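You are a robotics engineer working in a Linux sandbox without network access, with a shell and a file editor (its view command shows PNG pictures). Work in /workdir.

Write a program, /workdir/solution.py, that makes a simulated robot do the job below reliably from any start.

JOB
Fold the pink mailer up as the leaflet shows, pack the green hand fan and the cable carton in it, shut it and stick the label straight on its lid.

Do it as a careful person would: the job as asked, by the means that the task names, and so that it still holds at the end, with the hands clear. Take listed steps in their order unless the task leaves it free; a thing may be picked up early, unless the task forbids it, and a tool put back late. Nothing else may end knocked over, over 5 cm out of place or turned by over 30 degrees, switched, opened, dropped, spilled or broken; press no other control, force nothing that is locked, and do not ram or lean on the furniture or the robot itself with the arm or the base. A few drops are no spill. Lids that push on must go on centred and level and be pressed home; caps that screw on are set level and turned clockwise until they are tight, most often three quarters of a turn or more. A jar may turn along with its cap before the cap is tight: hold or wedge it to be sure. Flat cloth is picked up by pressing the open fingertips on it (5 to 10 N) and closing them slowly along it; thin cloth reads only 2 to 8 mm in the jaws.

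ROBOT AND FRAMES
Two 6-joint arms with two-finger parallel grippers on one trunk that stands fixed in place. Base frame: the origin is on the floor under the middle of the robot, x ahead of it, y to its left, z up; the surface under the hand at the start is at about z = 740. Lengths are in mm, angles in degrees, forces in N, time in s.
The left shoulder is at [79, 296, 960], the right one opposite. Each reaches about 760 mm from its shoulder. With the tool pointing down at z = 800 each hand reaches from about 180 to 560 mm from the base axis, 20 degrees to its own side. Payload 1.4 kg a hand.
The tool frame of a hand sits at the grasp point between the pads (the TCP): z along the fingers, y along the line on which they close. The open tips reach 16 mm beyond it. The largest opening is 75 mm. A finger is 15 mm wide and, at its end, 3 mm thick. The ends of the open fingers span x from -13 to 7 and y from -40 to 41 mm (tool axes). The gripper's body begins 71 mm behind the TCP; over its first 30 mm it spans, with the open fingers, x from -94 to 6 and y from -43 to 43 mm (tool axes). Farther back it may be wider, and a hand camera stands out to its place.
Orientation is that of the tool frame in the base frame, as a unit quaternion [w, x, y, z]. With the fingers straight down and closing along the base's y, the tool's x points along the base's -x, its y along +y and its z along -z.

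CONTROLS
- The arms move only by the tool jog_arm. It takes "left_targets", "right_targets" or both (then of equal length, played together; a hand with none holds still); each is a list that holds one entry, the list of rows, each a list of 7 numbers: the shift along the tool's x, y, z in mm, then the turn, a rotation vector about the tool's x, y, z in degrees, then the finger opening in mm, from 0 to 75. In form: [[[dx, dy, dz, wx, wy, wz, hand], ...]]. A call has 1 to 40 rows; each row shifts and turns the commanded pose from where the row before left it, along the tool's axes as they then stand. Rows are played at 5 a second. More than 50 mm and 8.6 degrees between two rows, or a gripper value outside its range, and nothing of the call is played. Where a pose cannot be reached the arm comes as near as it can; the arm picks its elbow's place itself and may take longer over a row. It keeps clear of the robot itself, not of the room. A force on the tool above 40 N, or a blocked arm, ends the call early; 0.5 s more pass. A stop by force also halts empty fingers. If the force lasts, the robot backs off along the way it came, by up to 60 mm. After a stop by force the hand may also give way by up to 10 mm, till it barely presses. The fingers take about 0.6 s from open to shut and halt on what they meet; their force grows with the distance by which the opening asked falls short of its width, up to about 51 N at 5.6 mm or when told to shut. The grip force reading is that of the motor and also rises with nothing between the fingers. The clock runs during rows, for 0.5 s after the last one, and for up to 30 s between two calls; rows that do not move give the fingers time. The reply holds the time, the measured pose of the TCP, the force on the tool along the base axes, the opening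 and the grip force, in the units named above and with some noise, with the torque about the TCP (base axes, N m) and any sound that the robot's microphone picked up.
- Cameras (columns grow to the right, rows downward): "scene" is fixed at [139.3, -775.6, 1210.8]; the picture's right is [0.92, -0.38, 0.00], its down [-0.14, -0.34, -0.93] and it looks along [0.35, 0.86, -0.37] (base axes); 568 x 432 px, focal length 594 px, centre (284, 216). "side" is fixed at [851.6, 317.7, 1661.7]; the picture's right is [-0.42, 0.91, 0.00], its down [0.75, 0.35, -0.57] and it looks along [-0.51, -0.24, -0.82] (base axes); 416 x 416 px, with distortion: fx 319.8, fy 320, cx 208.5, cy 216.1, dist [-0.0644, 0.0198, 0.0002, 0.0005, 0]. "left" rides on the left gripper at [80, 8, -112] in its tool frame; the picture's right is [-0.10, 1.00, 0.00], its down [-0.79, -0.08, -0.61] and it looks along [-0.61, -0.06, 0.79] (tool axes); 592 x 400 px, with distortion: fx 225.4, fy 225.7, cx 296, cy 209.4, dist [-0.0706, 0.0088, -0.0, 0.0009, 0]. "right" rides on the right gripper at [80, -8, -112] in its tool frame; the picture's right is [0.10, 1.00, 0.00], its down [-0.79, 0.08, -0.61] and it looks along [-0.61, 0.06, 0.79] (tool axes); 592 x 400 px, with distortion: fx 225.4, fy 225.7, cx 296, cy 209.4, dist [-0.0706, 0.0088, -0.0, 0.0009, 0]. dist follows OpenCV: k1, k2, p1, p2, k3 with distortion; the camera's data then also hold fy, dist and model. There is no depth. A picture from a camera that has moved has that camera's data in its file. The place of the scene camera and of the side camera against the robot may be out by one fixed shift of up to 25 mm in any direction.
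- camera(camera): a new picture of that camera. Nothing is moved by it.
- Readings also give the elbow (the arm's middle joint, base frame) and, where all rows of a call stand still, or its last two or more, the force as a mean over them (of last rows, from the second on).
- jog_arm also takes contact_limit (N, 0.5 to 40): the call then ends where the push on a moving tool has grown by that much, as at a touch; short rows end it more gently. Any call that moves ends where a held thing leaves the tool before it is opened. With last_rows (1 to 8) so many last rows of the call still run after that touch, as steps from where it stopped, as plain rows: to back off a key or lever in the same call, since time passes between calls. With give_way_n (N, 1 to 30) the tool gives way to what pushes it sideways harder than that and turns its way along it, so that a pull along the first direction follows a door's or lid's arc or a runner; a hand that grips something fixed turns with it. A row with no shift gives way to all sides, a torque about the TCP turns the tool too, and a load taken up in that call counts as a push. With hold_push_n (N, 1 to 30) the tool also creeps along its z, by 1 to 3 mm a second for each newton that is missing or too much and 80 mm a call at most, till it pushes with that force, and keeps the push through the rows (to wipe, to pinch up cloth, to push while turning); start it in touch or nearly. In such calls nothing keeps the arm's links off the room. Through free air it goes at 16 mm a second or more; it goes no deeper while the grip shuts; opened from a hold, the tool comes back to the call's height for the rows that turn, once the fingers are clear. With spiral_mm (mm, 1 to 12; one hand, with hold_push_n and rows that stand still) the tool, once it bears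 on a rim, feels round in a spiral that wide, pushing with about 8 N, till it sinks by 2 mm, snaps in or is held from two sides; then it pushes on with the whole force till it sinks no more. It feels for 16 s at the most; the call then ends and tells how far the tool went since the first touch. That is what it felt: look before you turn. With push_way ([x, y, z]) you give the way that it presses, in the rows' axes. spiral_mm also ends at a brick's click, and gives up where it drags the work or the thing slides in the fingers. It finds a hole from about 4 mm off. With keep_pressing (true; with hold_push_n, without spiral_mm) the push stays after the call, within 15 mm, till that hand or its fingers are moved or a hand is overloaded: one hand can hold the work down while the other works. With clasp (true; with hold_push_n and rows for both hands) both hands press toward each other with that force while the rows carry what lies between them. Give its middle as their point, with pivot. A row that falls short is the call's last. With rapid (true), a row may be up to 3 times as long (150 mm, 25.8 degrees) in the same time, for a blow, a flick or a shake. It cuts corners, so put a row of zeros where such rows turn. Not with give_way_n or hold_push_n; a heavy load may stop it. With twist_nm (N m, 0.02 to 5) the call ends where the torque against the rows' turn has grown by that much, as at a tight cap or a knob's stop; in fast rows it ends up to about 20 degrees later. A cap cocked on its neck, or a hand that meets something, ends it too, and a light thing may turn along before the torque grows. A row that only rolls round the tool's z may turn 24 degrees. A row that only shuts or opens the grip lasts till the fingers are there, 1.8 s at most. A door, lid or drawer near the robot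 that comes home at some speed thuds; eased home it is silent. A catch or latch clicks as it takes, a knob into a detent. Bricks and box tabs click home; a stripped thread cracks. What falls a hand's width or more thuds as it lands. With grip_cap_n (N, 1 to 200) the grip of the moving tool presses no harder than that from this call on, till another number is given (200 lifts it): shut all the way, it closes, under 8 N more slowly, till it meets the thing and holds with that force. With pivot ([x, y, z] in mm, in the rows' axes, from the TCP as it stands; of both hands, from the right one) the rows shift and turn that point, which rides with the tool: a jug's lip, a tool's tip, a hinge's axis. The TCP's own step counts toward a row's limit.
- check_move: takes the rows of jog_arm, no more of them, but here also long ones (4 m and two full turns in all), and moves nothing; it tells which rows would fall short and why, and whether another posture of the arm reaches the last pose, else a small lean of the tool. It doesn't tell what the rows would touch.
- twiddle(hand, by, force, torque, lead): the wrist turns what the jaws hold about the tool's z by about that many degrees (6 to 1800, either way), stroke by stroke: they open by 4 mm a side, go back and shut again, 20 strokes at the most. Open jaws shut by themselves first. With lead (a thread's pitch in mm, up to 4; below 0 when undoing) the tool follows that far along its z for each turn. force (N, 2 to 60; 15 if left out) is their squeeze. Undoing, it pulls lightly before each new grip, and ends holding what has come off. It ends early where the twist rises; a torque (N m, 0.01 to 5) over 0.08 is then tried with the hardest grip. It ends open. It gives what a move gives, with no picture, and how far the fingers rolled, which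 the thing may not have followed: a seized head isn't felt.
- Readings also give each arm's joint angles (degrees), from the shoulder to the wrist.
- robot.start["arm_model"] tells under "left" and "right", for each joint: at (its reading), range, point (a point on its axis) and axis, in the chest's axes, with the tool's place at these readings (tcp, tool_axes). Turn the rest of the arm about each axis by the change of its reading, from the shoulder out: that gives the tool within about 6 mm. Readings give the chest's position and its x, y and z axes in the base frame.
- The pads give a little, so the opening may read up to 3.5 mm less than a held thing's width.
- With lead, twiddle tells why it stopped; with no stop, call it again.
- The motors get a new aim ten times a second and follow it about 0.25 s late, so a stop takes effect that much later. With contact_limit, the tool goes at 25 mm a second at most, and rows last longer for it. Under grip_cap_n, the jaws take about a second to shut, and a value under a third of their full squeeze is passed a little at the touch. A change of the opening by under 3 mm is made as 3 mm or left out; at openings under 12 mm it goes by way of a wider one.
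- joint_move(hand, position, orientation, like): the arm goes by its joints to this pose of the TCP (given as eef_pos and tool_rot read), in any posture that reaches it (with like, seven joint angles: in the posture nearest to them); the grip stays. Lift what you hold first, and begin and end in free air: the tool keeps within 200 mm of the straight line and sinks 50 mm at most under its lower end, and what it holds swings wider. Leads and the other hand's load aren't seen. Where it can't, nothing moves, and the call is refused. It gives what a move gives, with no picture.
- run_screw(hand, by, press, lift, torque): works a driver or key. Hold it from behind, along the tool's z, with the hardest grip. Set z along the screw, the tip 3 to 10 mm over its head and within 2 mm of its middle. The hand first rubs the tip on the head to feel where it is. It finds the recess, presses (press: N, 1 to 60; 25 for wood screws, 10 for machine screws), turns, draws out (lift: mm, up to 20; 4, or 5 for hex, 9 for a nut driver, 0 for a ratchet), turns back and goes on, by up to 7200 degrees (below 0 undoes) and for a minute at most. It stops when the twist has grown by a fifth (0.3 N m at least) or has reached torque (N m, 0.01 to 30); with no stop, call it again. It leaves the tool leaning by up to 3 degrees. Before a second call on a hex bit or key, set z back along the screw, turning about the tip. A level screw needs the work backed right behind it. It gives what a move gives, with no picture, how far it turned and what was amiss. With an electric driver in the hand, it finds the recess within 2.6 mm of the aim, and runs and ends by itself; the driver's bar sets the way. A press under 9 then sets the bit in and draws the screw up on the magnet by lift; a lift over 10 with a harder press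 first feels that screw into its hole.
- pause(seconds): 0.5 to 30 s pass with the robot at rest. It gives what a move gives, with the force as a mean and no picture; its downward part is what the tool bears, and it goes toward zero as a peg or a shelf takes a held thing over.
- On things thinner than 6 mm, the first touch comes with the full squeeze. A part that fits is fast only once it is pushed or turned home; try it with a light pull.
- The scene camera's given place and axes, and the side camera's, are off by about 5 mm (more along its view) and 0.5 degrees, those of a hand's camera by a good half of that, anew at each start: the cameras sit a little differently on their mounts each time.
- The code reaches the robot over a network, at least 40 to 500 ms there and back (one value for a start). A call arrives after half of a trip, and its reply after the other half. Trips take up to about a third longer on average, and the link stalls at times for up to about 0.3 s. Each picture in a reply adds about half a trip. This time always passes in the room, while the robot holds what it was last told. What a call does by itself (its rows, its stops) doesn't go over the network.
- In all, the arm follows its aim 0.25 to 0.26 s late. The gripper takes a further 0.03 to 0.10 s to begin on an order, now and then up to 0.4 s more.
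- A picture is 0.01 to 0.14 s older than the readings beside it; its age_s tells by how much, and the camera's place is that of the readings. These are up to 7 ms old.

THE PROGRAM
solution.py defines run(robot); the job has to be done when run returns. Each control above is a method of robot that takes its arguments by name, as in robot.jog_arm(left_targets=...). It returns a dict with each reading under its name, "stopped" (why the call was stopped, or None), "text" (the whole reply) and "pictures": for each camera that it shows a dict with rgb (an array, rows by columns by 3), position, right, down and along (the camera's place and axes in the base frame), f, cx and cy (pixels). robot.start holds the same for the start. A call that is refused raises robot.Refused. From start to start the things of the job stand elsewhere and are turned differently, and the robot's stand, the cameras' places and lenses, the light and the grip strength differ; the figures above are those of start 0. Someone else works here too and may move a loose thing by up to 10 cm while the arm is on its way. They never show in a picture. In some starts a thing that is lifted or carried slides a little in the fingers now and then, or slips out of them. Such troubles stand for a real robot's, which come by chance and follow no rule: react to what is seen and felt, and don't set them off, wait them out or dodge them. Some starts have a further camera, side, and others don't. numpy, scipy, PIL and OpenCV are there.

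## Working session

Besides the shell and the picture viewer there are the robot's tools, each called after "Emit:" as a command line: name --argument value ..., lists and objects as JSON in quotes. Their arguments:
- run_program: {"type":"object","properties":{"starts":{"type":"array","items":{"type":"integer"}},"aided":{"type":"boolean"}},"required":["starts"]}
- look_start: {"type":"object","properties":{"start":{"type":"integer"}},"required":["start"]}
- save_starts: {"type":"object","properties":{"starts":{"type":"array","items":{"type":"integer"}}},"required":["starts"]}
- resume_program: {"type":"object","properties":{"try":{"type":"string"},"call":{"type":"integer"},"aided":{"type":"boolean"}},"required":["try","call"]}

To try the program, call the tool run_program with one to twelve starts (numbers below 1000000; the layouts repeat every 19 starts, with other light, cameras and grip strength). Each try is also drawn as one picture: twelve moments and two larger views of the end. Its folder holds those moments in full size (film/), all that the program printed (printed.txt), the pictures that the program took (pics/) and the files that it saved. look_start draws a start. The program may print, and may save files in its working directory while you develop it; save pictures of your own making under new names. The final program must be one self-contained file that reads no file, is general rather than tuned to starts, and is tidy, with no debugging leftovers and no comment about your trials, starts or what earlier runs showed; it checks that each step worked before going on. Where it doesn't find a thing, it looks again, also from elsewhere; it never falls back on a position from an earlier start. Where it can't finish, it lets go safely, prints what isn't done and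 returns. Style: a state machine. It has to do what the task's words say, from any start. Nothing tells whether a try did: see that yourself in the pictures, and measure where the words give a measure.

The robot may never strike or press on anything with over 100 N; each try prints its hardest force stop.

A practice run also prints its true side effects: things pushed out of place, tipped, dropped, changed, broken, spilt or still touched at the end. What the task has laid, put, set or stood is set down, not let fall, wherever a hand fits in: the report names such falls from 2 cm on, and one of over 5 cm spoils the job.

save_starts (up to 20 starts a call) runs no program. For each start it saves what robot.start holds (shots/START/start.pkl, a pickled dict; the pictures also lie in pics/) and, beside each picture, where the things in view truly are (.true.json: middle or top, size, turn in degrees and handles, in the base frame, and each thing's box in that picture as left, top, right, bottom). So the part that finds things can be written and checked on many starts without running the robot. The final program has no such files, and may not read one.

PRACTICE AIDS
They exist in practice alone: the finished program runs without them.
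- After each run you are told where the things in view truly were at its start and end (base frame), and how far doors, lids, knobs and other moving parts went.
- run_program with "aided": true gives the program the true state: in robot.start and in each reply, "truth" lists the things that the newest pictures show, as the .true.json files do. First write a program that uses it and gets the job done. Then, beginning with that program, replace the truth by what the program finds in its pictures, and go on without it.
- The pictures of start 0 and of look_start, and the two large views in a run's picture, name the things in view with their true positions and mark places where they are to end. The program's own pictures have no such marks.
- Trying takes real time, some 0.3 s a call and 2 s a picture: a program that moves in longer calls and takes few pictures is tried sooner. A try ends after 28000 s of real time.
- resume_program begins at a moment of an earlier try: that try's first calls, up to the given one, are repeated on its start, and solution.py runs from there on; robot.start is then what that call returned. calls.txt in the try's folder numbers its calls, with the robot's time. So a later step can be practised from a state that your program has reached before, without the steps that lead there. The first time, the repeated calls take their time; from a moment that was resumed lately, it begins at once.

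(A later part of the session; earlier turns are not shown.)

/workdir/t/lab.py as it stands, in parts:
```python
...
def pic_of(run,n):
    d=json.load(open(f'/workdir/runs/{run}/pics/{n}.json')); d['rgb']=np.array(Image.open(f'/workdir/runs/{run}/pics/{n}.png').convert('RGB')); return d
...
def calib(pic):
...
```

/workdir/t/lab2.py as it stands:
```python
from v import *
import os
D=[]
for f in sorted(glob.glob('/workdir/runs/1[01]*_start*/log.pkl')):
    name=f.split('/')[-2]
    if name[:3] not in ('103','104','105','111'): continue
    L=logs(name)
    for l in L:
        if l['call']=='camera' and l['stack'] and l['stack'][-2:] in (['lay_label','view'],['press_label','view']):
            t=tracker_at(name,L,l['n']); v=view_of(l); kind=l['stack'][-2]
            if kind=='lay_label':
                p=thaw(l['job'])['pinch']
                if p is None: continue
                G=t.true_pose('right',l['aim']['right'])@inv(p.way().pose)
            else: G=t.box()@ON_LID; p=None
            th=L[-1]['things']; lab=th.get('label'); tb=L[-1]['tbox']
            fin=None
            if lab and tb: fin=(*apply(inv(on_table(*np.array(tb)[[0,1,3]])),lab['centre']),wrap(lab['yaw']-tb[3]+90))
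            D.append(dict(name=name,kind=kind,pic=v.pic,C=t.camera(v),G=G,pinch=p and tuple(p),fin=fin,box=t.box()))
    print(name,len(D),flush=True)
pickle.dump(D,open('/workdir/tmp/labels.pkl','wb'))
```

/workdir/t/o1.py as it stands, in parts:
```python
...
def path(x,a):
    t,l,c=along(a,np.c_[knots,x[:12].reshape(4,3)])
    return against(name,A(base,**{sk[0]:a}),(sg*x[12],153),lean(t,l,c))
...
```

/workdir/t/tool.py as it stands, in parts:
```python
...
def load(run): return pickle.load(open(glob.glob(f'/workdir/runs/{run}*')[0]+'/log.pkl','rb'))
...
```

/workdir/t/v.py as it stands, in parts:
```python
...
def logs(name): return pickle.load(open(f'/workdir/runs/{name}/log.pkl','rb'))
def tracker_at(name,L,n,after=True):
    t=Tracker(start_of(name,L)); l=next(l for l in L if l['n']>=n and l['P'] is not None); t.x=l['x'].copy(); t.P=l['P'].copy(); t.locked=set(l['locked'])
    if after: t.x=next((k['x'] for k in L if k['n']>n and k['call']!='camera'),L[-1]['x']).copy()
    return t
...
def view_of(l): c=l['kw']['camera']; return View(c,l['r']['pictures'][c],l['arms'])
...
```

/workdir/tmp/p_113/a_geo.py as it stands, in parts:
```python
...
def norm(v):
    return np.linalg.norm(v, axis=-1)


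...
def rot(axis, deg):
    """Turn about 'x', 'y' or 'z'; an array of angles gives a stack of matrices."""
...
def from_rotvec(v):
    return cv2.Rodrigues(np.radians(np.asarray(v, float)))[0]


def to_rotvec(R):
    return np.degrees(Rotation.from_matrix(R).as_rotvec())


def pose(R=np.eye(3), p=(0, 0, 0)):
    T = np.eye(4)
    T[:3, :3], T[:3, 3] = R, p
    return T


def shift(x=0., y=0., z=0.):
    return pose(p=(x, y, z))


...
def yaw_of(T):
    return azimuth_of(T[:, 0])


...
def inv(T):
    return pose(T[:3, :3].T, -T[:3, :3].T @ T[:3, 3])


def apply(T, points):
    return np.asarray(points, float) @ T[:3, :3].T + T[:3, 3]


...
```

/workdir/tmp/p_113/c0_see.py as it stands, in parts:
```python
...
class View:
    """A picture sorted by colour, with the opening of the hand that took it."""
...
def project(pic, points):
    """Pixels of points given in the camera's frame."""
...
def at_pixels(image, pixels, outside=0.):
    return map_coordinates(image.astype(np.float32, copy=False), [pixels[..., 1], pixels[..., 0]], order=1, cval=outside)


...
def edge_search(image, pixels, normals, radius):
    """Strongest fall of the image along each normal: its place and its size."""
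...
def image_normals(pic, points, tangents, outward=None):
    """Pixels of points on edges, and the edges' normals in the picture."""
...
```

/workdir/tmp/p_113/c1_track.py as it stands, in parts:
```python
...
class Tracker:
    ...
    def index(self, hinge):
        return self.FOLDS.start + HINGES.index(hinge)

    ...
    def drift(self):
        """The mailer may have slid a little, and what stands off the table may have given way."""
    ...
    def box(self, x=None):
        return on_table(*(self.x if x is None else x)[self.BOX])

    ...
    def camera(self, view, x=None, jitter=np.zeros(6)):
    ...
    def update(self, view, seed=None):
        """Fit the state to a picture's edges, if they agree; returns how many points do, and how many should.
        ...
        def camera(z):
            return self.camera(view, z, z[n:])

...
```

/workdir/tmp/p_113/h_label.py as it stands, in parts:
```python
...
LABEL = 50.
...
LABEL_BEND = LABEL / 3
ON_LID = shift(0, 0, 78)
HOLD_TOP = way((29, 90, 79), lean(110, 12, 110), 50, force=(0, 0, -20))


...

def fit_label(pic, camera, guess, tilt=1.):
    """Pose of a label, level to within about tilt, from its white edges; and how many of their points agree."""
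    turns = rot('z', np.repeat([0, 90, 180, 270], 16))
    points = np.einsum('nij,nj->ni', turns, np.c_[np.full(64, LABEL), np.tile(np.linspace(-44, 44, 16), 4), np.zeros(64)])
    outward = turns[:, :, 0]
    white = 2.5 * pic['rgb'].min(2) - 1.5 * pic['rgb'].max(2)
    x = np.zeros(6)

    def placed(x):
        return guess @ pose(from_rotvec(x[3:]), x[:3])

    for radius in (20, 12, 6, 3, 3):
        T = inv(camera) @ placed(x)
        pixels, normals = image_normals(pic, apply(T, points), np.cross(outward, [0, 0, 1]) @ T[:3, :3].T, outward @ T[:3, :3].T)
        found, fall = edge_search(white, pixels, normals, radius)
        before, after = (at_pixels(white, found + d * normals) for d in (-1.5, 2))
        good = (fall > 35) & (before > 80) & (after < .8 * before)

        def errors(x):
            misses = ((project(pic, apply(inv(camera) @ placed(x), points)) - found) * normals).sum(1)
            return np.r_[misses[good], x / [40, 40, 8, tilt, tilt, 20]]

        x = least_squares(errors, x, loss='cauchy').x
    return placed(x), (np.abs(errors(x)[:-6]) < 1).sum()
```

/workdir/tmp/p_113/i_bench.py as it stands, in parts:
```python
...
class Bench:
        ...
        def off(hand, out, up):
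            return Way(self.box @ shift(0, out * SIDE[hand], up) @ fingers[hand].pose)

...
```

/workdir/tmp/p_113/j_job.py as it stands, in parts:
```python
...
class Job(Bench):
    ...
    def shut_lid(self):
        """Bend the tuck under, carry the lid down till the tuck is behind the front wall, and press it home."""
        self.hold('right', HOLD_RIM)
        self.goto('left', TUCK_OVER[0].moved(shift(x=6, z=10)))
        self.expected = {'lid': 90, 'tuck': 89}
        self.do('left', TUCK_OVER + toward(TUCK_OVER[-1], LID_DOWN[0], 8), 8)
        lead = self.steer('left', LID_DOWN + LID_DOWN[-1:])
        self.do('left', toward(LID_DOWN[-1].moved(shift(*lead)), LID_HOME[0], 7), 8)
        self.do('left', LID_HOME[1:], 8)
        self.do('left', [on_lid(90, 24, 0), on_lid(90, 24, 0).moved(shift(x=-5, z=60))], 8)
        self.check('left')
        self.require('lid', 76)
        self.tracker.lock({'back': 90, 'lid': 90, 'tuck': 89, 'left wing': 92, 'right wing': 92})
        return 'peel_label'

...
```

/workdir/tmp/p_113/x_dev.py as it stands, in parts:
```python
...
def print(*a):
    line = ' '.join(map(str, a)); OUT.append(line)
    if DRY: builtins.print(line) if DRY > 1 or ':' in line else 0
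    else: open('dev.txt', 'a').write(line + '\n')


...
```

```bash
cd /workdir; head -20 t/tool.py; sed -i "s/p=thaw(l\['job'\])\['pinch'\]/p=l['job']['pinch']; p=p and Pinch(*p['v'])/" t/lab2.py; cd t; time python3 lab2.py | tail -50 | tr '\n' ' '
```

```text
import glob,pickle,sys,os
for _f in sorted(glob.glob('/workdir/p/[a-w]*_*.py')): exec(compile(open(_f).read(),_f,'exec'))
from scipy.spatial import cKDTree, ConvexHull
np.set_printoptions(suppress=True, precision=1, linewidth=200)
SHORT = {h: (h[0].upper() + {'front ear': 'fe', 'back ear': 'be'}.get(h.split(' ', 1)[1], h.split()[-1][:3]) if ' ' in h else h) for h in HINGES}
LONG = {v: k for k, v in SHORT.items()}
def A(base=FLAT,**kw):
    a=dict(base)
    for k,v in kw.items():
        for n in HINGES:
            if SHORT[n]==k or SHORT[n][1:]==k and ' ' in n: a[n]=v
    return a
def hullpts(V,step):
    V=np.array(V,float); h=ConvexHull(V); out=[]
    for s in h.simplices:
        a,b,c=V[s]; n=int(np.ceil(max(norm(b-a),norm(c-a),norm(c-b))/step))
        out+=[a+(b-a)*i/n+(c-a)*j/n for i in range(n+1) for j in range(n+1-i)]
    out=np.array(out); _,k=np.unique(np.round(out/step*1.2),axis=0,return_index=True); return np.r_[V,out[k]]
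def boxv(x,y,z): return [(a,b,c) for a in x for b in y for c in z]
def cyl(p,q,r,n=12):
103_start100 1 104_start100 3 105_start114 9 105_start116 11 105_start119 13 105_start121 15 105_start122 17 105_start124 19 105_start126 21 105_start127 23 105_start128 29 105_start129 31 105_start131 33 105_start132 35 111_start133 37 111_start134 39 111_start136 41 111_start137 43 111_start139 45 111_start142 47 111_start144 49 111_start147 51 111_start148 53 111_start149 55 111_start150 57 111_start151 59 real	0m6.085s
user	0m4.301s
sys	0m1.850s
```

```bash
cd /workdir; python3 - <<'E'
s=open('p/h_label.py').read()
i=s.index('def fit_label')
s=s[:i]+'''def fit_label(pic, camera, guess, tilt=1.):
    """Pose of a label from its white edges, tilted as guessed to within about tilt; and how many of their points agree."""
    turns = rot('z', np.repeat([0, 90, 180, 270], 16))
    points = np.einsum('nij,nj->ni', turns, np.c_[np.full(64, LABEL), np.tile(np.linspace(-44, 44, 16), 4), np.zeros(64)])
    outward = turns[:, :, 0]
    white = cv2.blur(2.5 * pic['rgb'].min(2) - 1.5 * pic['rgb'].max(2), (2, 2), anchor=(0, 0)) if BLUR else 2.5 * pic['rgb'].min(2) - 1.5 * pic['rgb'].max(2)
    if CLOSE: white = cv2.morphologyEx(white, cv2.MORPH_CLOSE, np.ones((CLOSE, CLOSE)))

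    def placed(x):
        return guess @ pose(from_rotvec(x[3:]), x[:3])

    def fitted(x):
        for radius in (12, 6, 3, 3):
            T = inv(camera) @ placed(x)
            pixels, normals = image_normals(pic, apply(T, points), np.cross(outward, [0, 0, 1]) @ T[:3, :3].T, outward @ T[:3, :3].T)
            found, fall = edge_search(white, pixels, normals, radius)
            before, after = (at_pixels(white, found + d * normals) for d in (-1.5, 2))
            good = (fall > 35) & (before > 80) & (after < .8 * before) | (fall > FALL) & (before > 240) & (after < before - FALL)

            def errors(x):
                misses = ((project(pic, apply(inv(camera) @ placed(x), points)) - found) * normals).sum(1)
                return np.r_[misses[good], x / [40, 40, 8, tilt, tilt, 20]]

            x = least_squares(errors, x, loss='cauchy').x
        return placed(x), (np.abs(errors(x)[:-6]) < 1).sum()

    return max((fitted(np.array([x, y, 0., 0, 0, 0])) for x in (0, -14, 14) for y in (0, -14, 14)), key=lambda fit: fit[1])
'''
open('tmp/h_try.py','w').write(s)
E
cat > t/lab3.py <<'E'
from lab import *
import time
from multiprocessing import Pool
old=fit_label
BLUR=0; CLOSE=0; FALL=12
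exec(open('/workdir/tmp/h_try.py').read())
D=pickle.load(open('/workdir/tmp/labels.pkl','rb'))
def hang(a): return shift(x=-LABEL_BEND)@pose(rot('y',a))@shift(x=LABEL_BEND)
if not os.path.exists('/workdir/tmp/labels2.pkl'):
    E=[]
    for run,n,ref,held in (('113_start160','616_left','616_left',1),('113_start160','650_left','650_left',0),('113_start180','637_left','751_left',1),('113_start180','670_left','751_left',0),('113_start180','681_left','751_left',0),('113_start180','751_left','751_left',0)):
        v,t,f=calib(pic_of(run,ref)); pic=pic_of(run,n); v=View('side',pic,{})
        if n!=ref: t.drift(); print(t.update(v))
        E.append(dict(name=run+n,kind='lay_label' if held else 'press_label',pic=pic,C=t.camera(v),G=t.box()@ON_LID@shift(z=35*held),pinch=(32,0,1),fin=None))
    pickle.dump(E,open('/workdir/tmp/labels2.pkl','wb'))
D+=pickle.load(open('/workdir/tmp/labels2.pkl','rb'))
def one(a):
    d,gain=a; pic=dict(d['pic']); held=d['kind']=='lay_label'
    pic['rgb']=np.uint8(np.clip(pic['rgb']*gain,0,255))
    G=d['G']@hang(30) if held else d['G']
    t0=time.time(); T,a=fit_label(pic,d['C'],G,4 if held else 1); dt=time.time()-t0; off=inv(d['G'])@T
    To,ao=old(pic,d['C'],d['G'],6 if held else 1); oo=inv(d['G'])@To
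    return a,off[:3,3],to_rotvec(off[:3,:3]),yaw_of(off),ao,oo[:3,3],yaw_of(oo),dt
if __name__=='__main__':
    exec(sys.argv[1])
    with Pool() as P:
        R=[P.map(one,[(d,g) for d in D]) for g in (1.,1.35,1.7)]
    for i,d in enumerate(D):
        r=R[0][i]
        if d['kind']=='lay_label' or d['name'].startswith('113') or r[0]<55:
            print(d['name'][4:],d['kind'][:3],r[0],r[1],r[2],f'yaw{r[3]:.1f} old {r[4]}',r[5]-r[1],f'{r[6]-r[3]:.1f}',*[f'| {q[i][0]} d{norm((q[i][1]-r[1])[:2]):.1f} {q[i][3]-r[3]:.1f} (old {q[i][4]} {norm((q[i][5]-r[1])[:2]):.0f} {q[i][6]-r[3]:.0f})' for q in R[1:]])
    print(np.mean([r[7] for r in R[0]]))
E
nproc; cd t; time python3 lab3.py 'pass'
```

```text
2
[ 58 117]
[ 95 140]
[ 86 140]
start100 lay 60 [-4.3  0.6 -9.3] [ 1.8 27.9  0.8] yaw1.3 old 60 [-0. -0. -0.] 0.0 | 60 d0.3 -0.1 (old 36 3 4) | 48 d0.4 -0.1 (old 36 8 3)
start100 lay 60 [-4.  -0.7 -9. ] [ 1.7 28.8  0.4] yaw0.9 old 60 [-0. -0.  0.] 0.0 | 60 d0.2 -0.1 (old 35 3 4) | 53 d0.3 0.0 (old 39 8 3)
start114 lay 59 [-6.   1.1 -8.9] [ 1.8 27.2  1. ] yaw1.6 old 59 [-0. -0. -0.] 0.0 | 57 d0.2 -0.2 (old 57 0 -0) | 55 d0.6 -0.1 (old 37 2 3)
start114 pre 21 [24.7 -7.  -0.2] [-0.2  0.1 -0.4] yaw-0.4 old 5 [-24.6   0.4   0.2] 1.9 | 22 d0.2 -0.2 (old 6 25 2) | 22 d0.1 -0.0 (old 6 25 2)
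start114 pre 4 [-12.7   0.    0.2] [0.  0.  0.1] yaw0.1 old 4 [-0.1  0.   0. ] -0.1 | 9 d0.2 -0.2 (old 8 0 -0) | 13 d9.6 0.4 (old 15 21 -0)
start114 pre 5 [-12.2   0.    0.2] [-0.   0.  -0.1] yaw-0.1 old 5 [-0. -0.  0.] 0.0 | 9 d0.2 -0.1 (old 7 0 -0) | 14 d1.8 3.0 (old 19 20 0)
start114 pre 6 [-11.9  -0.    0.2] [0.  0.  0.2] yaw0.2 old 5 [ 0. -0. -0.] 0.1 | 8 d0.2 -0.2 (old 8 0 -0) | 14 d11.1 -0.8 (old 17 21 0)
start114 pre 6 [-12.1   0.    0.2] [-0.   0.  -0.1] yaw-0.1 old 6 [-0. -0.  0.] -0.0 | 8 d0.0 -0.0 (old 8 0 -0) | 24 d20.3 -0.4 (old 22 20 -1)
start116 lay 60 [-4.1 -1.7 -8.3] [ 1.7 28.9  0.6] yaw1.2 old 60 [-0. -0.  0.] 0.0 | 60 d0.1 -0.0 (old 60 0 -0) | 60 d0.3 -0.0 (old 35 3 5)
start119 lay 59 [-6.3  0.1 -8. ] [ 2.2 29.8  0.3] yaw1.0 old 59 [-0.  0.  0.] 0.0 | 59 d0.1 -0.1 (old 59 0 -0) | 59 d0.4 -0.0 (old 57 0 -0)
start121 lay 59 [-5.3  3.3 -9. ] [ 1.7 28.3  0.5] yaw1.0 old 59 [-0. -0. -0.] 0.0 | 57 d0.1 -0.1 (old 57 0 -0) | 53 d0.4 -0.1 (old 36 3 4)
start122 lay 60 [-1.7 -3.  -8.8] [ 2.  27.7  2.1] yaw2.8 old 60 [-0. -0. -0.] 0.0 | 57 d0.8 -0.2 (old 50 0 -0) | 48 d0.7 0.1 (old 39 4 4)
start124 lay 60 [-14.8 -14.7  -6.8] [ 3.2 33.8 -1.3] yaw-0.4 old 34 [  1.7  -4.9 -19.6] -0.4 | 60 d0.1 -0.0 (old 24 28 8) | 55 d0.4 -0.0 (old 33 21 -1)
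start126 lay 58 [-7.4 -3.9 -6.9] [ 1.7 30.9  0.5] yaw1.1 old 58 [0. 0. 0.] -0.0 | 58 d0.3 -0.2 (old 58 0 -0) | 51 d0.3 -0.1 (old 34 3 6)
start127 lay 60 [-9.2 -0.5 -7.3] [ 1.7 30.5  0.5] yaw1.1 old 60 [0. 0. 0.] -0.0 | 60 d0.2 -0.1 (old 60 0 -0) | 53 d0.2 -0.0 (old 42 11 3)
start128 lay 58 [-5.7 -0.9 -9.8] [ 1.8 29.5  0.5] yaw1.1 old 58 [-0.  0.  0.] 0.0 | 59 d0.0 -0.0 (old 59 0 -0) | 59 d0.1 -0.1 (old 36 3 4)
start128 pre 13 [-11.4  -0.    0.2] [0.  0.  0.1] yaw0.1 old 13 [-0.  0.  0.] 0.0 | 13 d0.0 0.0 (old 13 0 0) | 18 d9.9 -0.8 (old 16 3 -0)
start128 pre 12 [-12.   -0.    0.2] [-0.   0.  -0.1] yaw-0.1 old 12 [-0.   0.1  0. ] 0.0 | 14 d1.1 0.1 (old 13 0 -0) | 31 d21.9 0.3 (old 28 22 0)
start128 pre 12 [-11.5  -0.    0.2] [0.  0.  0.1] yaw0.1 old 12 [-0. -0. -0.] 0.0 | 13 d0.1 0.0 (old 13 0 0) | 17 d17.1 -0.0 (old 16 1 0)
start128 pre 12 [-11.4   0.1   0.2] [-0.   0.  -0.3] yaw-0.3 old 12 [ 0. -0.  0.] 0.0 | 14 d6.4 0.0 (old 13 0 0) | 29 d21.2 0.3 (old 16 1 0)
start128 pre 12 [-11.2   0.1   0.2] [-0.   0.  -0.4] yaw-0.4 old 12 [-0. -0. -0.] -0.0 | 14 d7.1 -0.0 (old 13 0 0) | 31 d21.8 0.4 (old 18 5 0)
start129 lay 60 [ -3.   -1.3 -12.7] [ 2.5 22.5  1.7] yaw2.3 old 60 [-0. -0. -0.] 0.0 | 60 d0.5 -0.0 (old 55 0 0) | 47 d1.3 -0.3 (old 31 9 3)
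start131 lay 60 [-3.8  0.8 -8.3] [ 1.6 28.9  0.4] yaw0.9 old 60 [-0.  0.  0.] 0.0 | 59 d0.1 -0.2 (old 59 0 -0) | 57 d0.7 -0.1 (old 54 1 -0)
start132 lay 59 [-3.8 -3.9 -6. ] [ 1.9 31.9  0.4] yaw1.0 old 59 [0.  0.  0.1] -0.0 | 58 d0.1 -0.0 (old 58 0 -0) | 54 d0.1 0.0 (old 37 4 6)
start133 lay 59 [-6.3 -2.7 -7.1] [ 2.2 32.2  0.1] yaw0.8 old 59 [0.  0.  0.1] -0.0 | 58 d0.1 -0.1 (old 59 0 -0) | 56 d0.4 -0.2 (old 45 3 5)
start134 lay 60 [-2.9  0.1 -6.9] [ 1.2 32.8  0.2] yaw0.7 old 60 [0.  0.  0.1] -0.0 | 59 d0.0 -0.0 (old 59 0 -0) | 59 d0.2 -0.0 (old 37 5 3)
start136 lay 59 [-6.1 -6.7 -7.9] [-0.3 31.8  0.7] yaw0.7 old 59 [0. 0. 0.] -0.0 | 59 d0.2 -0.0 (old 59 0 -0) | 59 d0.3 -0.1 (old 59 0 -0)
start137 lay 60 [ -4.    0.3 -10.4] [ 1.9 25.9  0.6] yaw1.1 old 60 [-0. -0. -0.] 0.0 | 60 d0.2 -0.0 (old 59 0 -0) | 56 d0.6 -0.1 (old 56 1 -0)
start139 lay 59 [-5.1 -9.3 -9.9] [ 1.7 28.4  0.9] yaw1.5 old 59 [-0. -0. -0.] 0.0 | 58 d0.3 -0.0 (old 58 0 -0) | 54 d0.6 -0.0 (old 45 3 5)
start142 lay 60 [-0.7 -4.1 -5.9] [-0.1 31.8  1.6] yaw1.8 old 60 [0.  0.  0.1] -0.0 | 60 d0.2 -0.1 (old 60 0 -0) | 60 d0.5 -0.1 (old 60 1 -0)
start144 lay 59 [ 3.1 -6.5 -8.8] [ 0.4 28.9 -0.8] yaw-0.7 old 59 [-0.  0.  0.] 0.0 | 60 d0.1 -0.1 (old 60 0 -0) | 57 d0.3 -0.1 (old 56 0 -0)
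start147 lay 59 [-7.6 -1.7 -8. ] [ 1.8 31.   0.5] yaw1.2 old 59 [0.  0.  0.1] -0.0 | 59 d0.2 -0.2 (old 59 0 -0) | 56 d0.5 -0.2 (old 36 3 5)
start148 lay 59 [ -7.    0.5 -10.4] [ 1.6 28.   0.5] yaw1.0 old 59 [-0. -0. -0.] 0.0 | 60 d0.1 -0.0 (old 60 0 0) | 59 d0.3 -0.0 (old 59 0 -0)
start149 lay 58 [-7.9  0.4 -8.7] [ 1.7 30.7  0.4] yaw0.9 old 58 [-0.  0.  0.] 0.0 | 57 d0.1 -0.2 (old 38 4 5) | 50 d0.7 -0.2 (old 41 11 1)
start150 lay 60 [ -4.7   1.9 -10.3] [ 1.6 28.3  0.2] yaw0.6 old 60 [-0. -0. -0.] 0.0 | 59 d0.1 -0.1 (old 59 0 -0) | 59 d0.5 -0.1 (old 40 2 4)
start151 lay 59 [-3.9 -2.1 -6.8] [ 2.2 32.4  0.5] yaw1.3 old 59 [0.  0.  0.1] -0.0 | 57 d0.1 -0.3 (old 57 0 -0) | 52 d0.7 -0.1 (old 42 4 5)
start160616_left lay 60 [ -6.1  -4.8 -12.6] [ 1.4 30.9 -0.4] yaw-0.0 old 43 [-3.2  1.4 17.4] 6.7 | 52 d0.3 0.1 (old 42 16 -0) | 36 d15.7 0.3 (old 42 16 -0)
start160650_left pre 64 [ 2.5 -2.8 -5.9] [-0.5 -1.3 -6.3] yaw-6.3 old 64 [ 0. -0. -0.] -0.0 | 53 d6.8 0.4 (old 45 6 1) | 35 d9.3 6.4 (old 31 6 6)
start180637_left lay 49 [-11.3  -8.  -10.1] [ 0.5 34.3 -0.3] yaw-0.2 old 34 [18.   2.1 16.8] 0.6 | 38 d4.0 5.7 (old 35 18 0) | 35 d27.4 1.4 (old 31 21 1)
start180670_left pre 47 [  6.9 -14.5  34.3] [-4.3 -1.8  0.9] yaw0.9 old 39 [-18.7  10.2 -36.7] -1.8 | 46 d3.9 -0.5 (old 32 13 -1) | 43 d3.6 -0.5 (old 46 4 -0)
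start180681_left pre 47 [  6.8 -14.5  34.5] [-3.8 -2.2  0.8] yaw0.9 old 32 [-0.  32.  -2.8] -0.5 | 33 d13.2 -0.5 (old 32 14 -1) | 46 d3.6 -0.5 (old 46 3 -0)
start180751_left pre 56 [-12.   -3.2  -1.8] [ 0.6 -0.5 -1.1] yaw-1.1 old 47 [-0.  -0.1 -0.1] 0.0 | 43 d20.8 2.0 (old 33 19 1) | 47 d23.1 1.4 (old 46 23 1)
0.3941250764406644
real	1m1.721s
user	1m50.593s
sys	0m0.448s
```

```bash
cd /workdir; python3 - <<'E'
s=open('tmp/h_try.py').read()
s=s.replace("""np.r_[misses[good], x / [40, 40, 8, tilt, tilt, 20]]""","""np.r_[(misses / (1 + misses ** 2) ** .4)[good], x / [30, 30, 1.5 * tilt, tilt / 2, tilt, 8]]""").replace("least_squares(errors, x, loss='cauchy')","least_squares(errors, x)").replace("(np.abs(errors(x)[:-6]) < 1).sum()","(np.abs(errors(x)[:-6]) < .76).sum()")
open('tmp/h_try.py','w').write(s)
s=open('t/lab3.py').read()
s=s.replace("To,ao=old(pic,d['C'],d['G'],6 if held else 1)","To,ao=T,a").replace("""print(d['name'][4:]""","""if not (d['kind'][0]=='p' and d['name'][:3]=='105'): print(d['name'][4:]""").replace("""f'yaw{r[3]:.1f} old {r[4]}',r[5]-r[1],f'{r[6]-r[3]:.1f}',""","").replace(""" (old {q[i][4]} {norm((q[i][5]-r[1])[:2]):.0f} {q[i][6]-r[3]:.0f})""","")
s=s.replace("if d['kind']=='lay_label' or d['name'].startswith('113') or r[0]<55:","if d['name'].startswith('113') or r[0]<55 or max(norm((q[i][1]-r[1])[:2])+abs(q[i][3]-r[3]) for q in R[1:])>1.5:").replace("(1.,1.35,1.7)","(1.,1.5,2.2)")
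open('t/lab3.py','w').write(s)
E
cd t; time python3 lab3.py 'pass';  python3 lab3.py 'CLOSE=5'
```

```text
start100 lay 60 [-4.3  0.6 -9.4] [ 1.6 27.8  0.8] | 55 d0.4 -0.0 | 31 d17.9 -0.0
start100 lay 60 [-4.  -0.8 -9.1] [ 1.5 28.7  0.5] | 55 d0.2 -0.0 | 34 d18.0 0.1
start100 pre 64 [4.6 3.3 2.1] [ 0.1  0.9 -0.6] | 43 d16.3 0.1 | 23 d24.1 -0.3
start122 lay 60 [-1.8 -3.1 -8.9] [ 1.8 27.6  2.1] | 50 d0.5 -0.0 | 30 d15.2 -0.4
start129 lay 60 [ -2.9  -1.3 -12.7] [ 2.4 22.8  1.7] | 54 d0.8 -0.1 | 25 d23.9 -3.9
start133 lay 59 [-6.4 -2.8 -7.3] [ 2.  32.   0.2] | 58 d0.2 -0.1 | 40 d1.4 -0.4
start133 pre 64 [ 6.6  0.7 -1.5] [-0.  -1.5 -1.1] | 64 d0.4 -0.1 | 20 d17.4 0.4
start134 pre 64 [ 7.1 -0.3 -0.8] [-0.  -1.  -0.9] | 64 d0.3 -0.0 | 25 d23.6 0.8
start136 pre 64 [ 5.2 -0.3 -1.8] [-0.  -1.4 -0.3] | 64 d0.5 -0.1 | 20 d17.5 0.3
start137 pre 64 [4.3 2.9 0.3] [-0.1 -0.8 -0.9] | 64 d0.5 -0.1 | 19 d8.0 0.8
start139 lay 59 [ -5.2  -9.4 -10. ] [ 1.6 28.3  0.9] | 58 d0.5 -0.0 | 31 d22.4 -0.5
start139 pre 64 [ 6.5  2.5 -0.9] [ 0.  -0.9 -0.3] | 64 d0.5 -0.1 | 19 d18.0 0.6
start142 pre 64 [ 6.2 -0.3  2.3] [ 0.   0.9 -0.4] | 64 d0.4 -0.1 | 23 d18.3 0.0
start144 pre 64 [ 5.6  0.  -1.9] [ 0.  -1.3  0.1] | 64 d0.3 0.0 | 24 d23.6 -0.4
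start147 pre 64 [ 5.6  2.9 -1.4] [ 0.  -1.3 -1.1] | 64 d0.7 -0.2 | 19 d17.4 0.6
start149 lay 58 [-8.   0.4 -8.8] [ 1.5 30.5  0.4] | 57 d0.4 -0.2 | 32 d5.5 -1.7
start149 pre 64 [ 6.9  0.6 -1.2] [ 0.  -1.2 -1.3] | 36 d1.0 -0.1 | 17 d7.6 1.2
start150 pre 64 [ 5.5  0.3 -1.8] [-0.  -1.4 -1. ] | 58 d0.3 0.0 | 23 d23.6 0.2
start151 lay 59 [-4.  -2.2 -7. ] [ 1.9 32.2  0.6] | 55 d0.5 -0.2 | 31 d1.0 -0.5
start151 pre 64 [ 4.4  2.5 -1.6] [ 0.  -1.4 -0.9] | 63 d0.7 -0.2 | 18 d6.3 0.6
start160616_left lay 60 [ -6.1  -4.8 -12.6] [ 1.3 30.9 -0.4] | 45 d2.4 -0.8 | 21 d25.0 1.3
start160650_left pre 64 [ 2.7 -2.6 -5. ] [-0.  -1.4 -6.4] | 24 d7.9 6.3 | 17 d15.1 6.7
start180637_left lay 48 [-11.3  -8.  -10.1] [ 0.4 34.1 -0.2] | 25 d28.1 1.3 | 17 d2.7 -1.5
start180670_left pre 43 [-11.9  -4.1  -2.1] [ 0.4 -0.  -0.8] | 17 d19.1 0.0 | 16 d23.1 1.3
start180681_left pre 43 [-11.9  -3.9  -1.9] [ 0.3 -0.2 -0.8] | 17 d2.9 0.5 | 16 d23.0 1.3
start180751_left pre 56 [-12.   -3.2  -1.7] [ 0.3 -0.4 -1. ] | 18 d16.9 0.6 | 16 d23.0 1.4
0.4238818535437951
start100 lay 58 [-4.4  0.6 -9.5] [ 1.7 27.8  0.8] | 53 d0.5 -0.0 | 28 d17.7 -0.2
start100 lay 58 [-4.1 -0.8 -9.1] [ 1.5 28.8  0.5] | 53 d0.2 -0.0 | 29 d17.8 0.0
start100 pre 64 [4.6 3.3 2. ] [ 0.1  0.9 -0.6] | 39 d0.4 0.1 | 16 d7.7 0.4
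start114 lay 59 [-6.1  1.  -9.1] [ 1.7 27.1  1. ] | 57 d0.4 -0.1 | 29 d19.2 -0.4
start122 lay 60 [-1.8 -3.1 -9. ] [ 1.9 27.6  2.1] | 49 d0.3 0.0 | 23 d15.0 -0.7
start127 lay 59 [-9.3 -0.6 -7.4] [ 1.6 30.5  0.5] | 58 d0.1 -0.1 | 35 d1.3 -0.4
start129 lay 59 [ -3.   -1.3 -12.8] [ 2.4 22.7  1.7] | 51 d0.8 -0.2 | 18 d15.8 -1.2
start131 lay 59 [-3.9  0.7 -8.6] [ 1.5 28.8  0.4] | 56 d0.3 -0.2 | 42 d1.9 -0.4
start132 lay 57 [-3.9 -4.  -6.3] [ 1.7 31.7  0.4] | 57 d0.3 -0.1 | 30 d19.3 0.6
start133 lay 59 [-6.4 -2.8 -7.4] [ 1.9 32.   0.2] | 58 d0.2 -0.2 | 33 d2.4 -0.7
start133 pre 64 [ 6.5  0.7 -1.6] [-0.  -1.5 -1.1] | 64 d0.4 -0.1 | 16 d5.0 0.6
start134 pre 64 [ 7.1 -0.4 -1. ] [-0.1 -1.1 -0.9] | 63 d0.4 -0.0 | 16 d4.2 0.4
start136 pre 64 [ 5.1 -0.3 -2. ] [-0.  -1.4 -0.3] | 64 d0.5 -0.1 | 16 d4.5 0.4
start137 lay 59 [ -4.    0.3 -10.5] [ 1.7 25.9  0.6] | 55 d0.2 -0.1 | 45 d1.5 -0.4
start137 pre 64 [4.2 2.9 0.3] [-0.1 -0.8 -0.9] | 64 d0.4 -0.0 | 18 d14.7 2.8
start139 lay 59 [ -5.2  -9.4 -10.1] [ 1.6 28.2  0.9] | 58 d0.6 -0.0 | 30 d20.9 -0.1
start139 pre 64 [ 6.5  2.4 -1. ] [ 0.  -1.  -0.3] | 64 d0.5 -0.1 | 16 d6.0 1.0
start142 pre 64 [ 6.2 -0.3  2.2] [ 0.   0.9 -0.4] | 64 d0.4 -0.1 | 18 d10.7 0.2
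start144 pre 64 [ 5.5  0.  -2. ] [ 0.  -1.3  0. ] | 64 d0.3 0.0 | 15 d19.1 0.5
start147 pre 64 [ 5.6  2.9 -1.5] [ 0.  -1.3 -1.1] | 64 d0.7 -0.2 | 16 d5.8 0.7
start149 lay 58 [-8.   0.3 -8.9] [ 1.5 30.6  0.4] | 54 d0.4 -0.2 | 30 d20.4 0.5
start149 pre 64 [ 6.9  0.6 -1.3] [ 0.  -1.2 -1.3] | 33 d0.8 0.2 | 16 d3.3 1.4
start150 lay 58 [ -4.8   1.8 -10.4] [ 1.4 28.2  0.2] | 57 d0.2 -0.1 | 31 d1.4 -0.4
start150 pre 64 [ 5.5  0.3 -1.8] [-0.  -1.4 -1. ] | 56 d0.3 -0.0 | 15 d6.3 0.8
start151 lay 59 [-4.1 -2.3 -7.1] [ 2.  32.   0.6] | 54 d0.3 -0.2 | 29 d19.1 0.1
start151 pre 64 [ 4.3  2.5 -1.7] [ 0.  -1.4 -0.9] | 63 d0.7 -0.2 | 16 d6.3 0.7
start160616_left lay 59 [ -6.1  -4.8 -12.7] [ 1.3 30.9 -0.4] | 37 d0.9 -0.2 | 21 d26.0 0.2
start160650_left pre 64 [ 2.7 -2.6 -5.1] [-0.  -1.4 -6.4] | 24 d7.3 6.3 | 16 d8.1 6.6
start180637_left lay 45 [-11.3  -8.  -10.1] [ 0.1 34.5 -0.4] | 19 d29.7 1.0 | 17 d3.2 -1.3
start180670_left pre 40 [-11.9  -4.2  -2.3] [ 0.4  0.1 -0.7] | 16 d22.6 1.1 | 16 d23.1 1.2
start180681_left pre 42 [-12.   -4.1  -2.1] [ 0.3 -0.2 -0.8] | 16 d4.3 0.5 | 16 d23.1 1.4
start180751_left pre 54 [-12.   -3.2  -2. ] [ 0.3 -0.4 -1. ] | 16 d3.4 0.7 | 16 d23.1 1.4
0.3498259140894963
real	0m51.741s
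user	1m38.663s
sys	0m0.522s
```

```bash
cd /workdir; python3 - <<'E'
s=open('p/h_label.py').read()
i=s.index('def fit_label')
s=s[:i]+'''def fit_label(pic, camera, guess, tilt=1.):
    """Pose of a label from its white edges, tilted as guessed to within about tilt; and how many of their points agree."""
    turns = rot('z', np.repeat([0, 90, 180, 270], 16))
    points = np.einsum('nij,nj->ni', turns, np.c_[np.full(64, LABEL), np.tile(np.linspace(-44, 44, 16), 4), np.zeros(64)])
    outward = turns[:, :, 0]
    white = 2.5 * pic['rgb'].min(2) - 1.5 * pic['rgb'].max(2)

    def placed(x):
        return guess @ pose(from_rotvec(x[3:]), x[:3])

    def fitted(x):
        for radius in (12, 6, 3, 3):
            T = inv(camera) @ placed(x)
            pixels, normals = image_normals(pic, apply(T, points), np.cross(outward, [0, 0, 1]) @ T[:3, :3].T, outward @ T[:3, :3].T)
            found, fall = edge_search(white, pixels, normals, radius)
            before, after = (at_pixels(white, found + d * normals) for d in (-1.5, 2))
            in_glare = (fall > 12) & (before > 240) & (after < before - 12)
            good = in_glare | (fall > 35) & (before > 80) & (after < .8 * before)

            def misses(x):
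                return ((project(pic, apply(inv(camera) @ placed(x), points)) - found) * normals).sum(1)[good]

            def errors(x):
                off = misses(x)
                return np.r_[off / (1 + off ** 2) ** .4, x / [30, 30, 1.5 * tilt, tilt / 2, tilt, 8]]

            x = least_squares(errors, x).x
        return placed(x), (np.abs(misses(x)) < 1).sum()

    return max((fitted(np.array([x, y, 0., 0, 0, 0])) for x in (0, -14, 14) for y in (0, -14, 14)), key=lambda fit: fit[1])
'''
s=s.replace("ON_LID = shift(0, 0, 78)\n","ON_LID = shift(0, 0, 78)\nHANGING = shift(x=-LABEL_BEND) @ pose(rot('y', 30)) @ shift(x=LABEL_BEND)\n")
open('p/h_label.py','w').write(s)
E
cat > t/lab4.py <<'E'
from lab import *
# feeder pictures: old against new fit
src=open('/workdir/tmp/p_113/h_label.py').read(); ns=dict(globals()); exec(src[src.index('def fit_label'):],ns); old=ns['fit_label']
for f in sorted(glob.glob('/workdir/runs/1[01][15]_start*/log.pkl')):
    name=f.split('/')[-2]; L=logs(name)
    for l in L:
        if l['call']=='camera' and l['stack'] and l['stack'][-2:]==['peel_label','view']:
            t=tracker_at(name,L,l['n']); v=view_of(l); G=l['job']['feeder']; C=t.camera(v)
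            a,n=old(v.pic,C,G); b,m=fit_label(v.pic,C,G); c,k=fit_label(v.pic,C,G,3)
            print(name,n,(inv(G)@a)[:3,3],to_rotvec((inv(G)@a)[:3,:3]),'|',m,(inv(a)@b)[:3,3],to_rotvec((inv(a)@b)[:3,:3]),'|',k,(inv(a)@c)[:3,3],to_rotvec((inv(a)@c)[:3,:3]))
E
cd t; python3 lab4.py
```

```text
105_start114 64 [-2.  -1.3  0.4] [-0.  -0.9  1.6] | 64 [-0. -0. -0.] [ 0.  0. -0.] | 64 [ 0. -0. -0.] [ 0. -0.  0.]
105_start116 64 [ 1.1 -3.8  3.6] [-0.  -1.1  2.8] | 64 [ 0.3 -0.  -0.2] [ 0.1 -0.   0. ] | 64 [ 0.1 -0.  -0. ] [ 0. -0.  0.]
105_start119 64 [-2.4 -5.5  2.4] [-0.1 -0.7 -0.2] | 64 [ 0.3 -0.  -0.1] [ 0.1 -0.   0. ] | 64 [ 0.1 -0.  -0. ] [ 0. -0.  0.]
105_start121 64 [-4.3 -1.7  1.1] [-0.1 -1.  -2.9] | 64 [ 0.2  0.  -0.1] [ 0. -0.  0.] | 64 [ 0.1  0.  -0. ] [ 0. -0.  0.]
105_start122 63 [-1.9  0.6  1.3] [-0.1 -0.9 -5.5] | 63 [ 0.2  0.1 -0.1] [ 0.1 -0.   0. ] | 63 [ 0.  0. -0.] [ 0. -0.  0.]
105_start124 61 [-1.5  0.3  2.3] [-0.1 -1.  -0.5] | 61 [ 0.2 -0.  -0.1] [ 0. -0.  0.] | 61 [ 0.1 -0.  -0. ] [ 0. -0. -0.]
105_start126 62 [-2.9 -1.5  2. ] [-0.  -1.   4.5] | 62 [ 0.1 -0.  -0.1] [ 0. -0.  0.] | 62 [ 0. -0. -0.] [-0. -0.  0.]
105_start127 64 [-2.4 -4.1  1.2] [ 0.  -1.  -0.6] | 64 [ 0.1  0.  -0. ] [0. 0. 0.] | 64 [ 0.1  0.  -0. ] [ 0. -0.  0.]
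105_start128 63 [-0.3 -1.7  2.3] [ 0.1 -0.9  2.8] | 63 [ 0.2 -0.  -0.1] [ 0. -0.  0.] | 63 [ 0. -0. -0.] [ 0. -0.  0.]
105_start129 62 [-0.3  2.3  1.1] [-0.1 -0.7  0.6] | 62 [ 0.1  0.  -0.1] [ 0. -0.  0.] | 62 [ 0.  0. -0.] [-0. -0.  0.]
105_start131 63 [-0.6 -0.6  1.1] [-0.  -0.7 -0.8] | 63 [ 0.2  0.  -0.1] [ 0. -0.  0.] | 63 [ 0.1  0.  -0. ] [ 0. -0. -0.]
105_start132 64 [-0.4  0.4  1.9] [-0.1 -0.8  1.3] | 64 [ 0.2 -0.  -0.1] [ 0.1 -0.   0. ] | 64 [ 0.1 -0.  -0. ] [ 0. -0.  0.]
111_start133 63 [-2.2  2.   1.9] [ 0.2 -1.1  1.6] | 63 [ 0.1  0.  -0.1] [-0.  0. -0.] | 63 [ 0.  0. -0.] [ 0. -0. -0.]
111_start134 63 [-0.4 -4.4  1.3] [ 0.  -0.9 -0.7] | 63 [ 0.1  0.  -0. ] [ 0.  0. -0.] | 63 [ 0.  0. -0.] [ 0. -0. -0.]
111_start136 62 [-1.9 -1.1  1.7] [-0.1 -0.5  0.9] | 62 [ 0.1 -0.  -0. ] [ 0. -0.  0.] | 62 [-0. -0.  0.] [-0. -0.  0.]
111_start137 64 [-6.7 -2.2  1.4] [ 0.  -0.8  0.8] | 64 [ 0.1  0.  -0.1] [ 0. -0.  0.] | 64 [ 0.1  0.  -0. ] [ 0. -0.  0.]
111_start139 62 [-2.5 -5.3  0.2] [-0.  -0.7 -0.5] | 62 [-0.  0.  0.] [ 0.  0. -0.] | 62 [-0.  0.  0.] [-0. -0. -0.]
111_start142 62 [ 0.4 -1.5  1.9] [-0.1 -0.5 -2.7] | 62 [ 0.1 -0.  -0. ] [0. 0. 0.] | 62 [-0. -0.  0.] [-0. -0.  0.]
111_start144 61 [-4.1 -5.5  3.2] [ 0.  -0.7  2.8] | 62 [ 0.8 -0.1 -0.3] [-0.1 -0.  -0. ] | 61 [ 0.1 -0.  -0. ] [-0. -0. -0.]
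111_start147 64 [-0.8 -4.6  0.3] [ 0.1 -0.7  2.7] | 64 [-0.  0.  0.] [-0.  0. -0.] | 64 [ 0. -0. -0.] [ 0. -0.  0.]
111_start148 63 [-0.6 -0.6  0.6] [-0.2 -0.7  0.6] | 63 [ 0.1  0.  -0. ] [0.1 0.  0. ] | 63 [-0.  0.  0.] [-0. -0. -0.]
111_start149 62 [-2.5 -8.4  2.1] [ 0.  -1.2 -1.6] | 62 [ 0.1 -0.  -0.1] [ 0.  0. -0.] | 62 [0. 0. 0.] [ 0. -0. -0.]
111_start150 53 [-2.2 -2.2  0.8] [-0.1 -0.9 -0.5] | 53 [ 0.2  0.1 -0.1] [ 0.1 -0.   0.1] | 53 [ 0.1  0.1 -0.1] [ 0.  -0.   0.1]
111_start151 64 [-1.2 -1.   2. ] [-0.  -0.9  1.6] | 64 [ 0.2  0.  -0.1] [ 0.1 -0.   0. ] | 64 [ 0.1  0.  -0. ] [ 0. -0.  0.]
```

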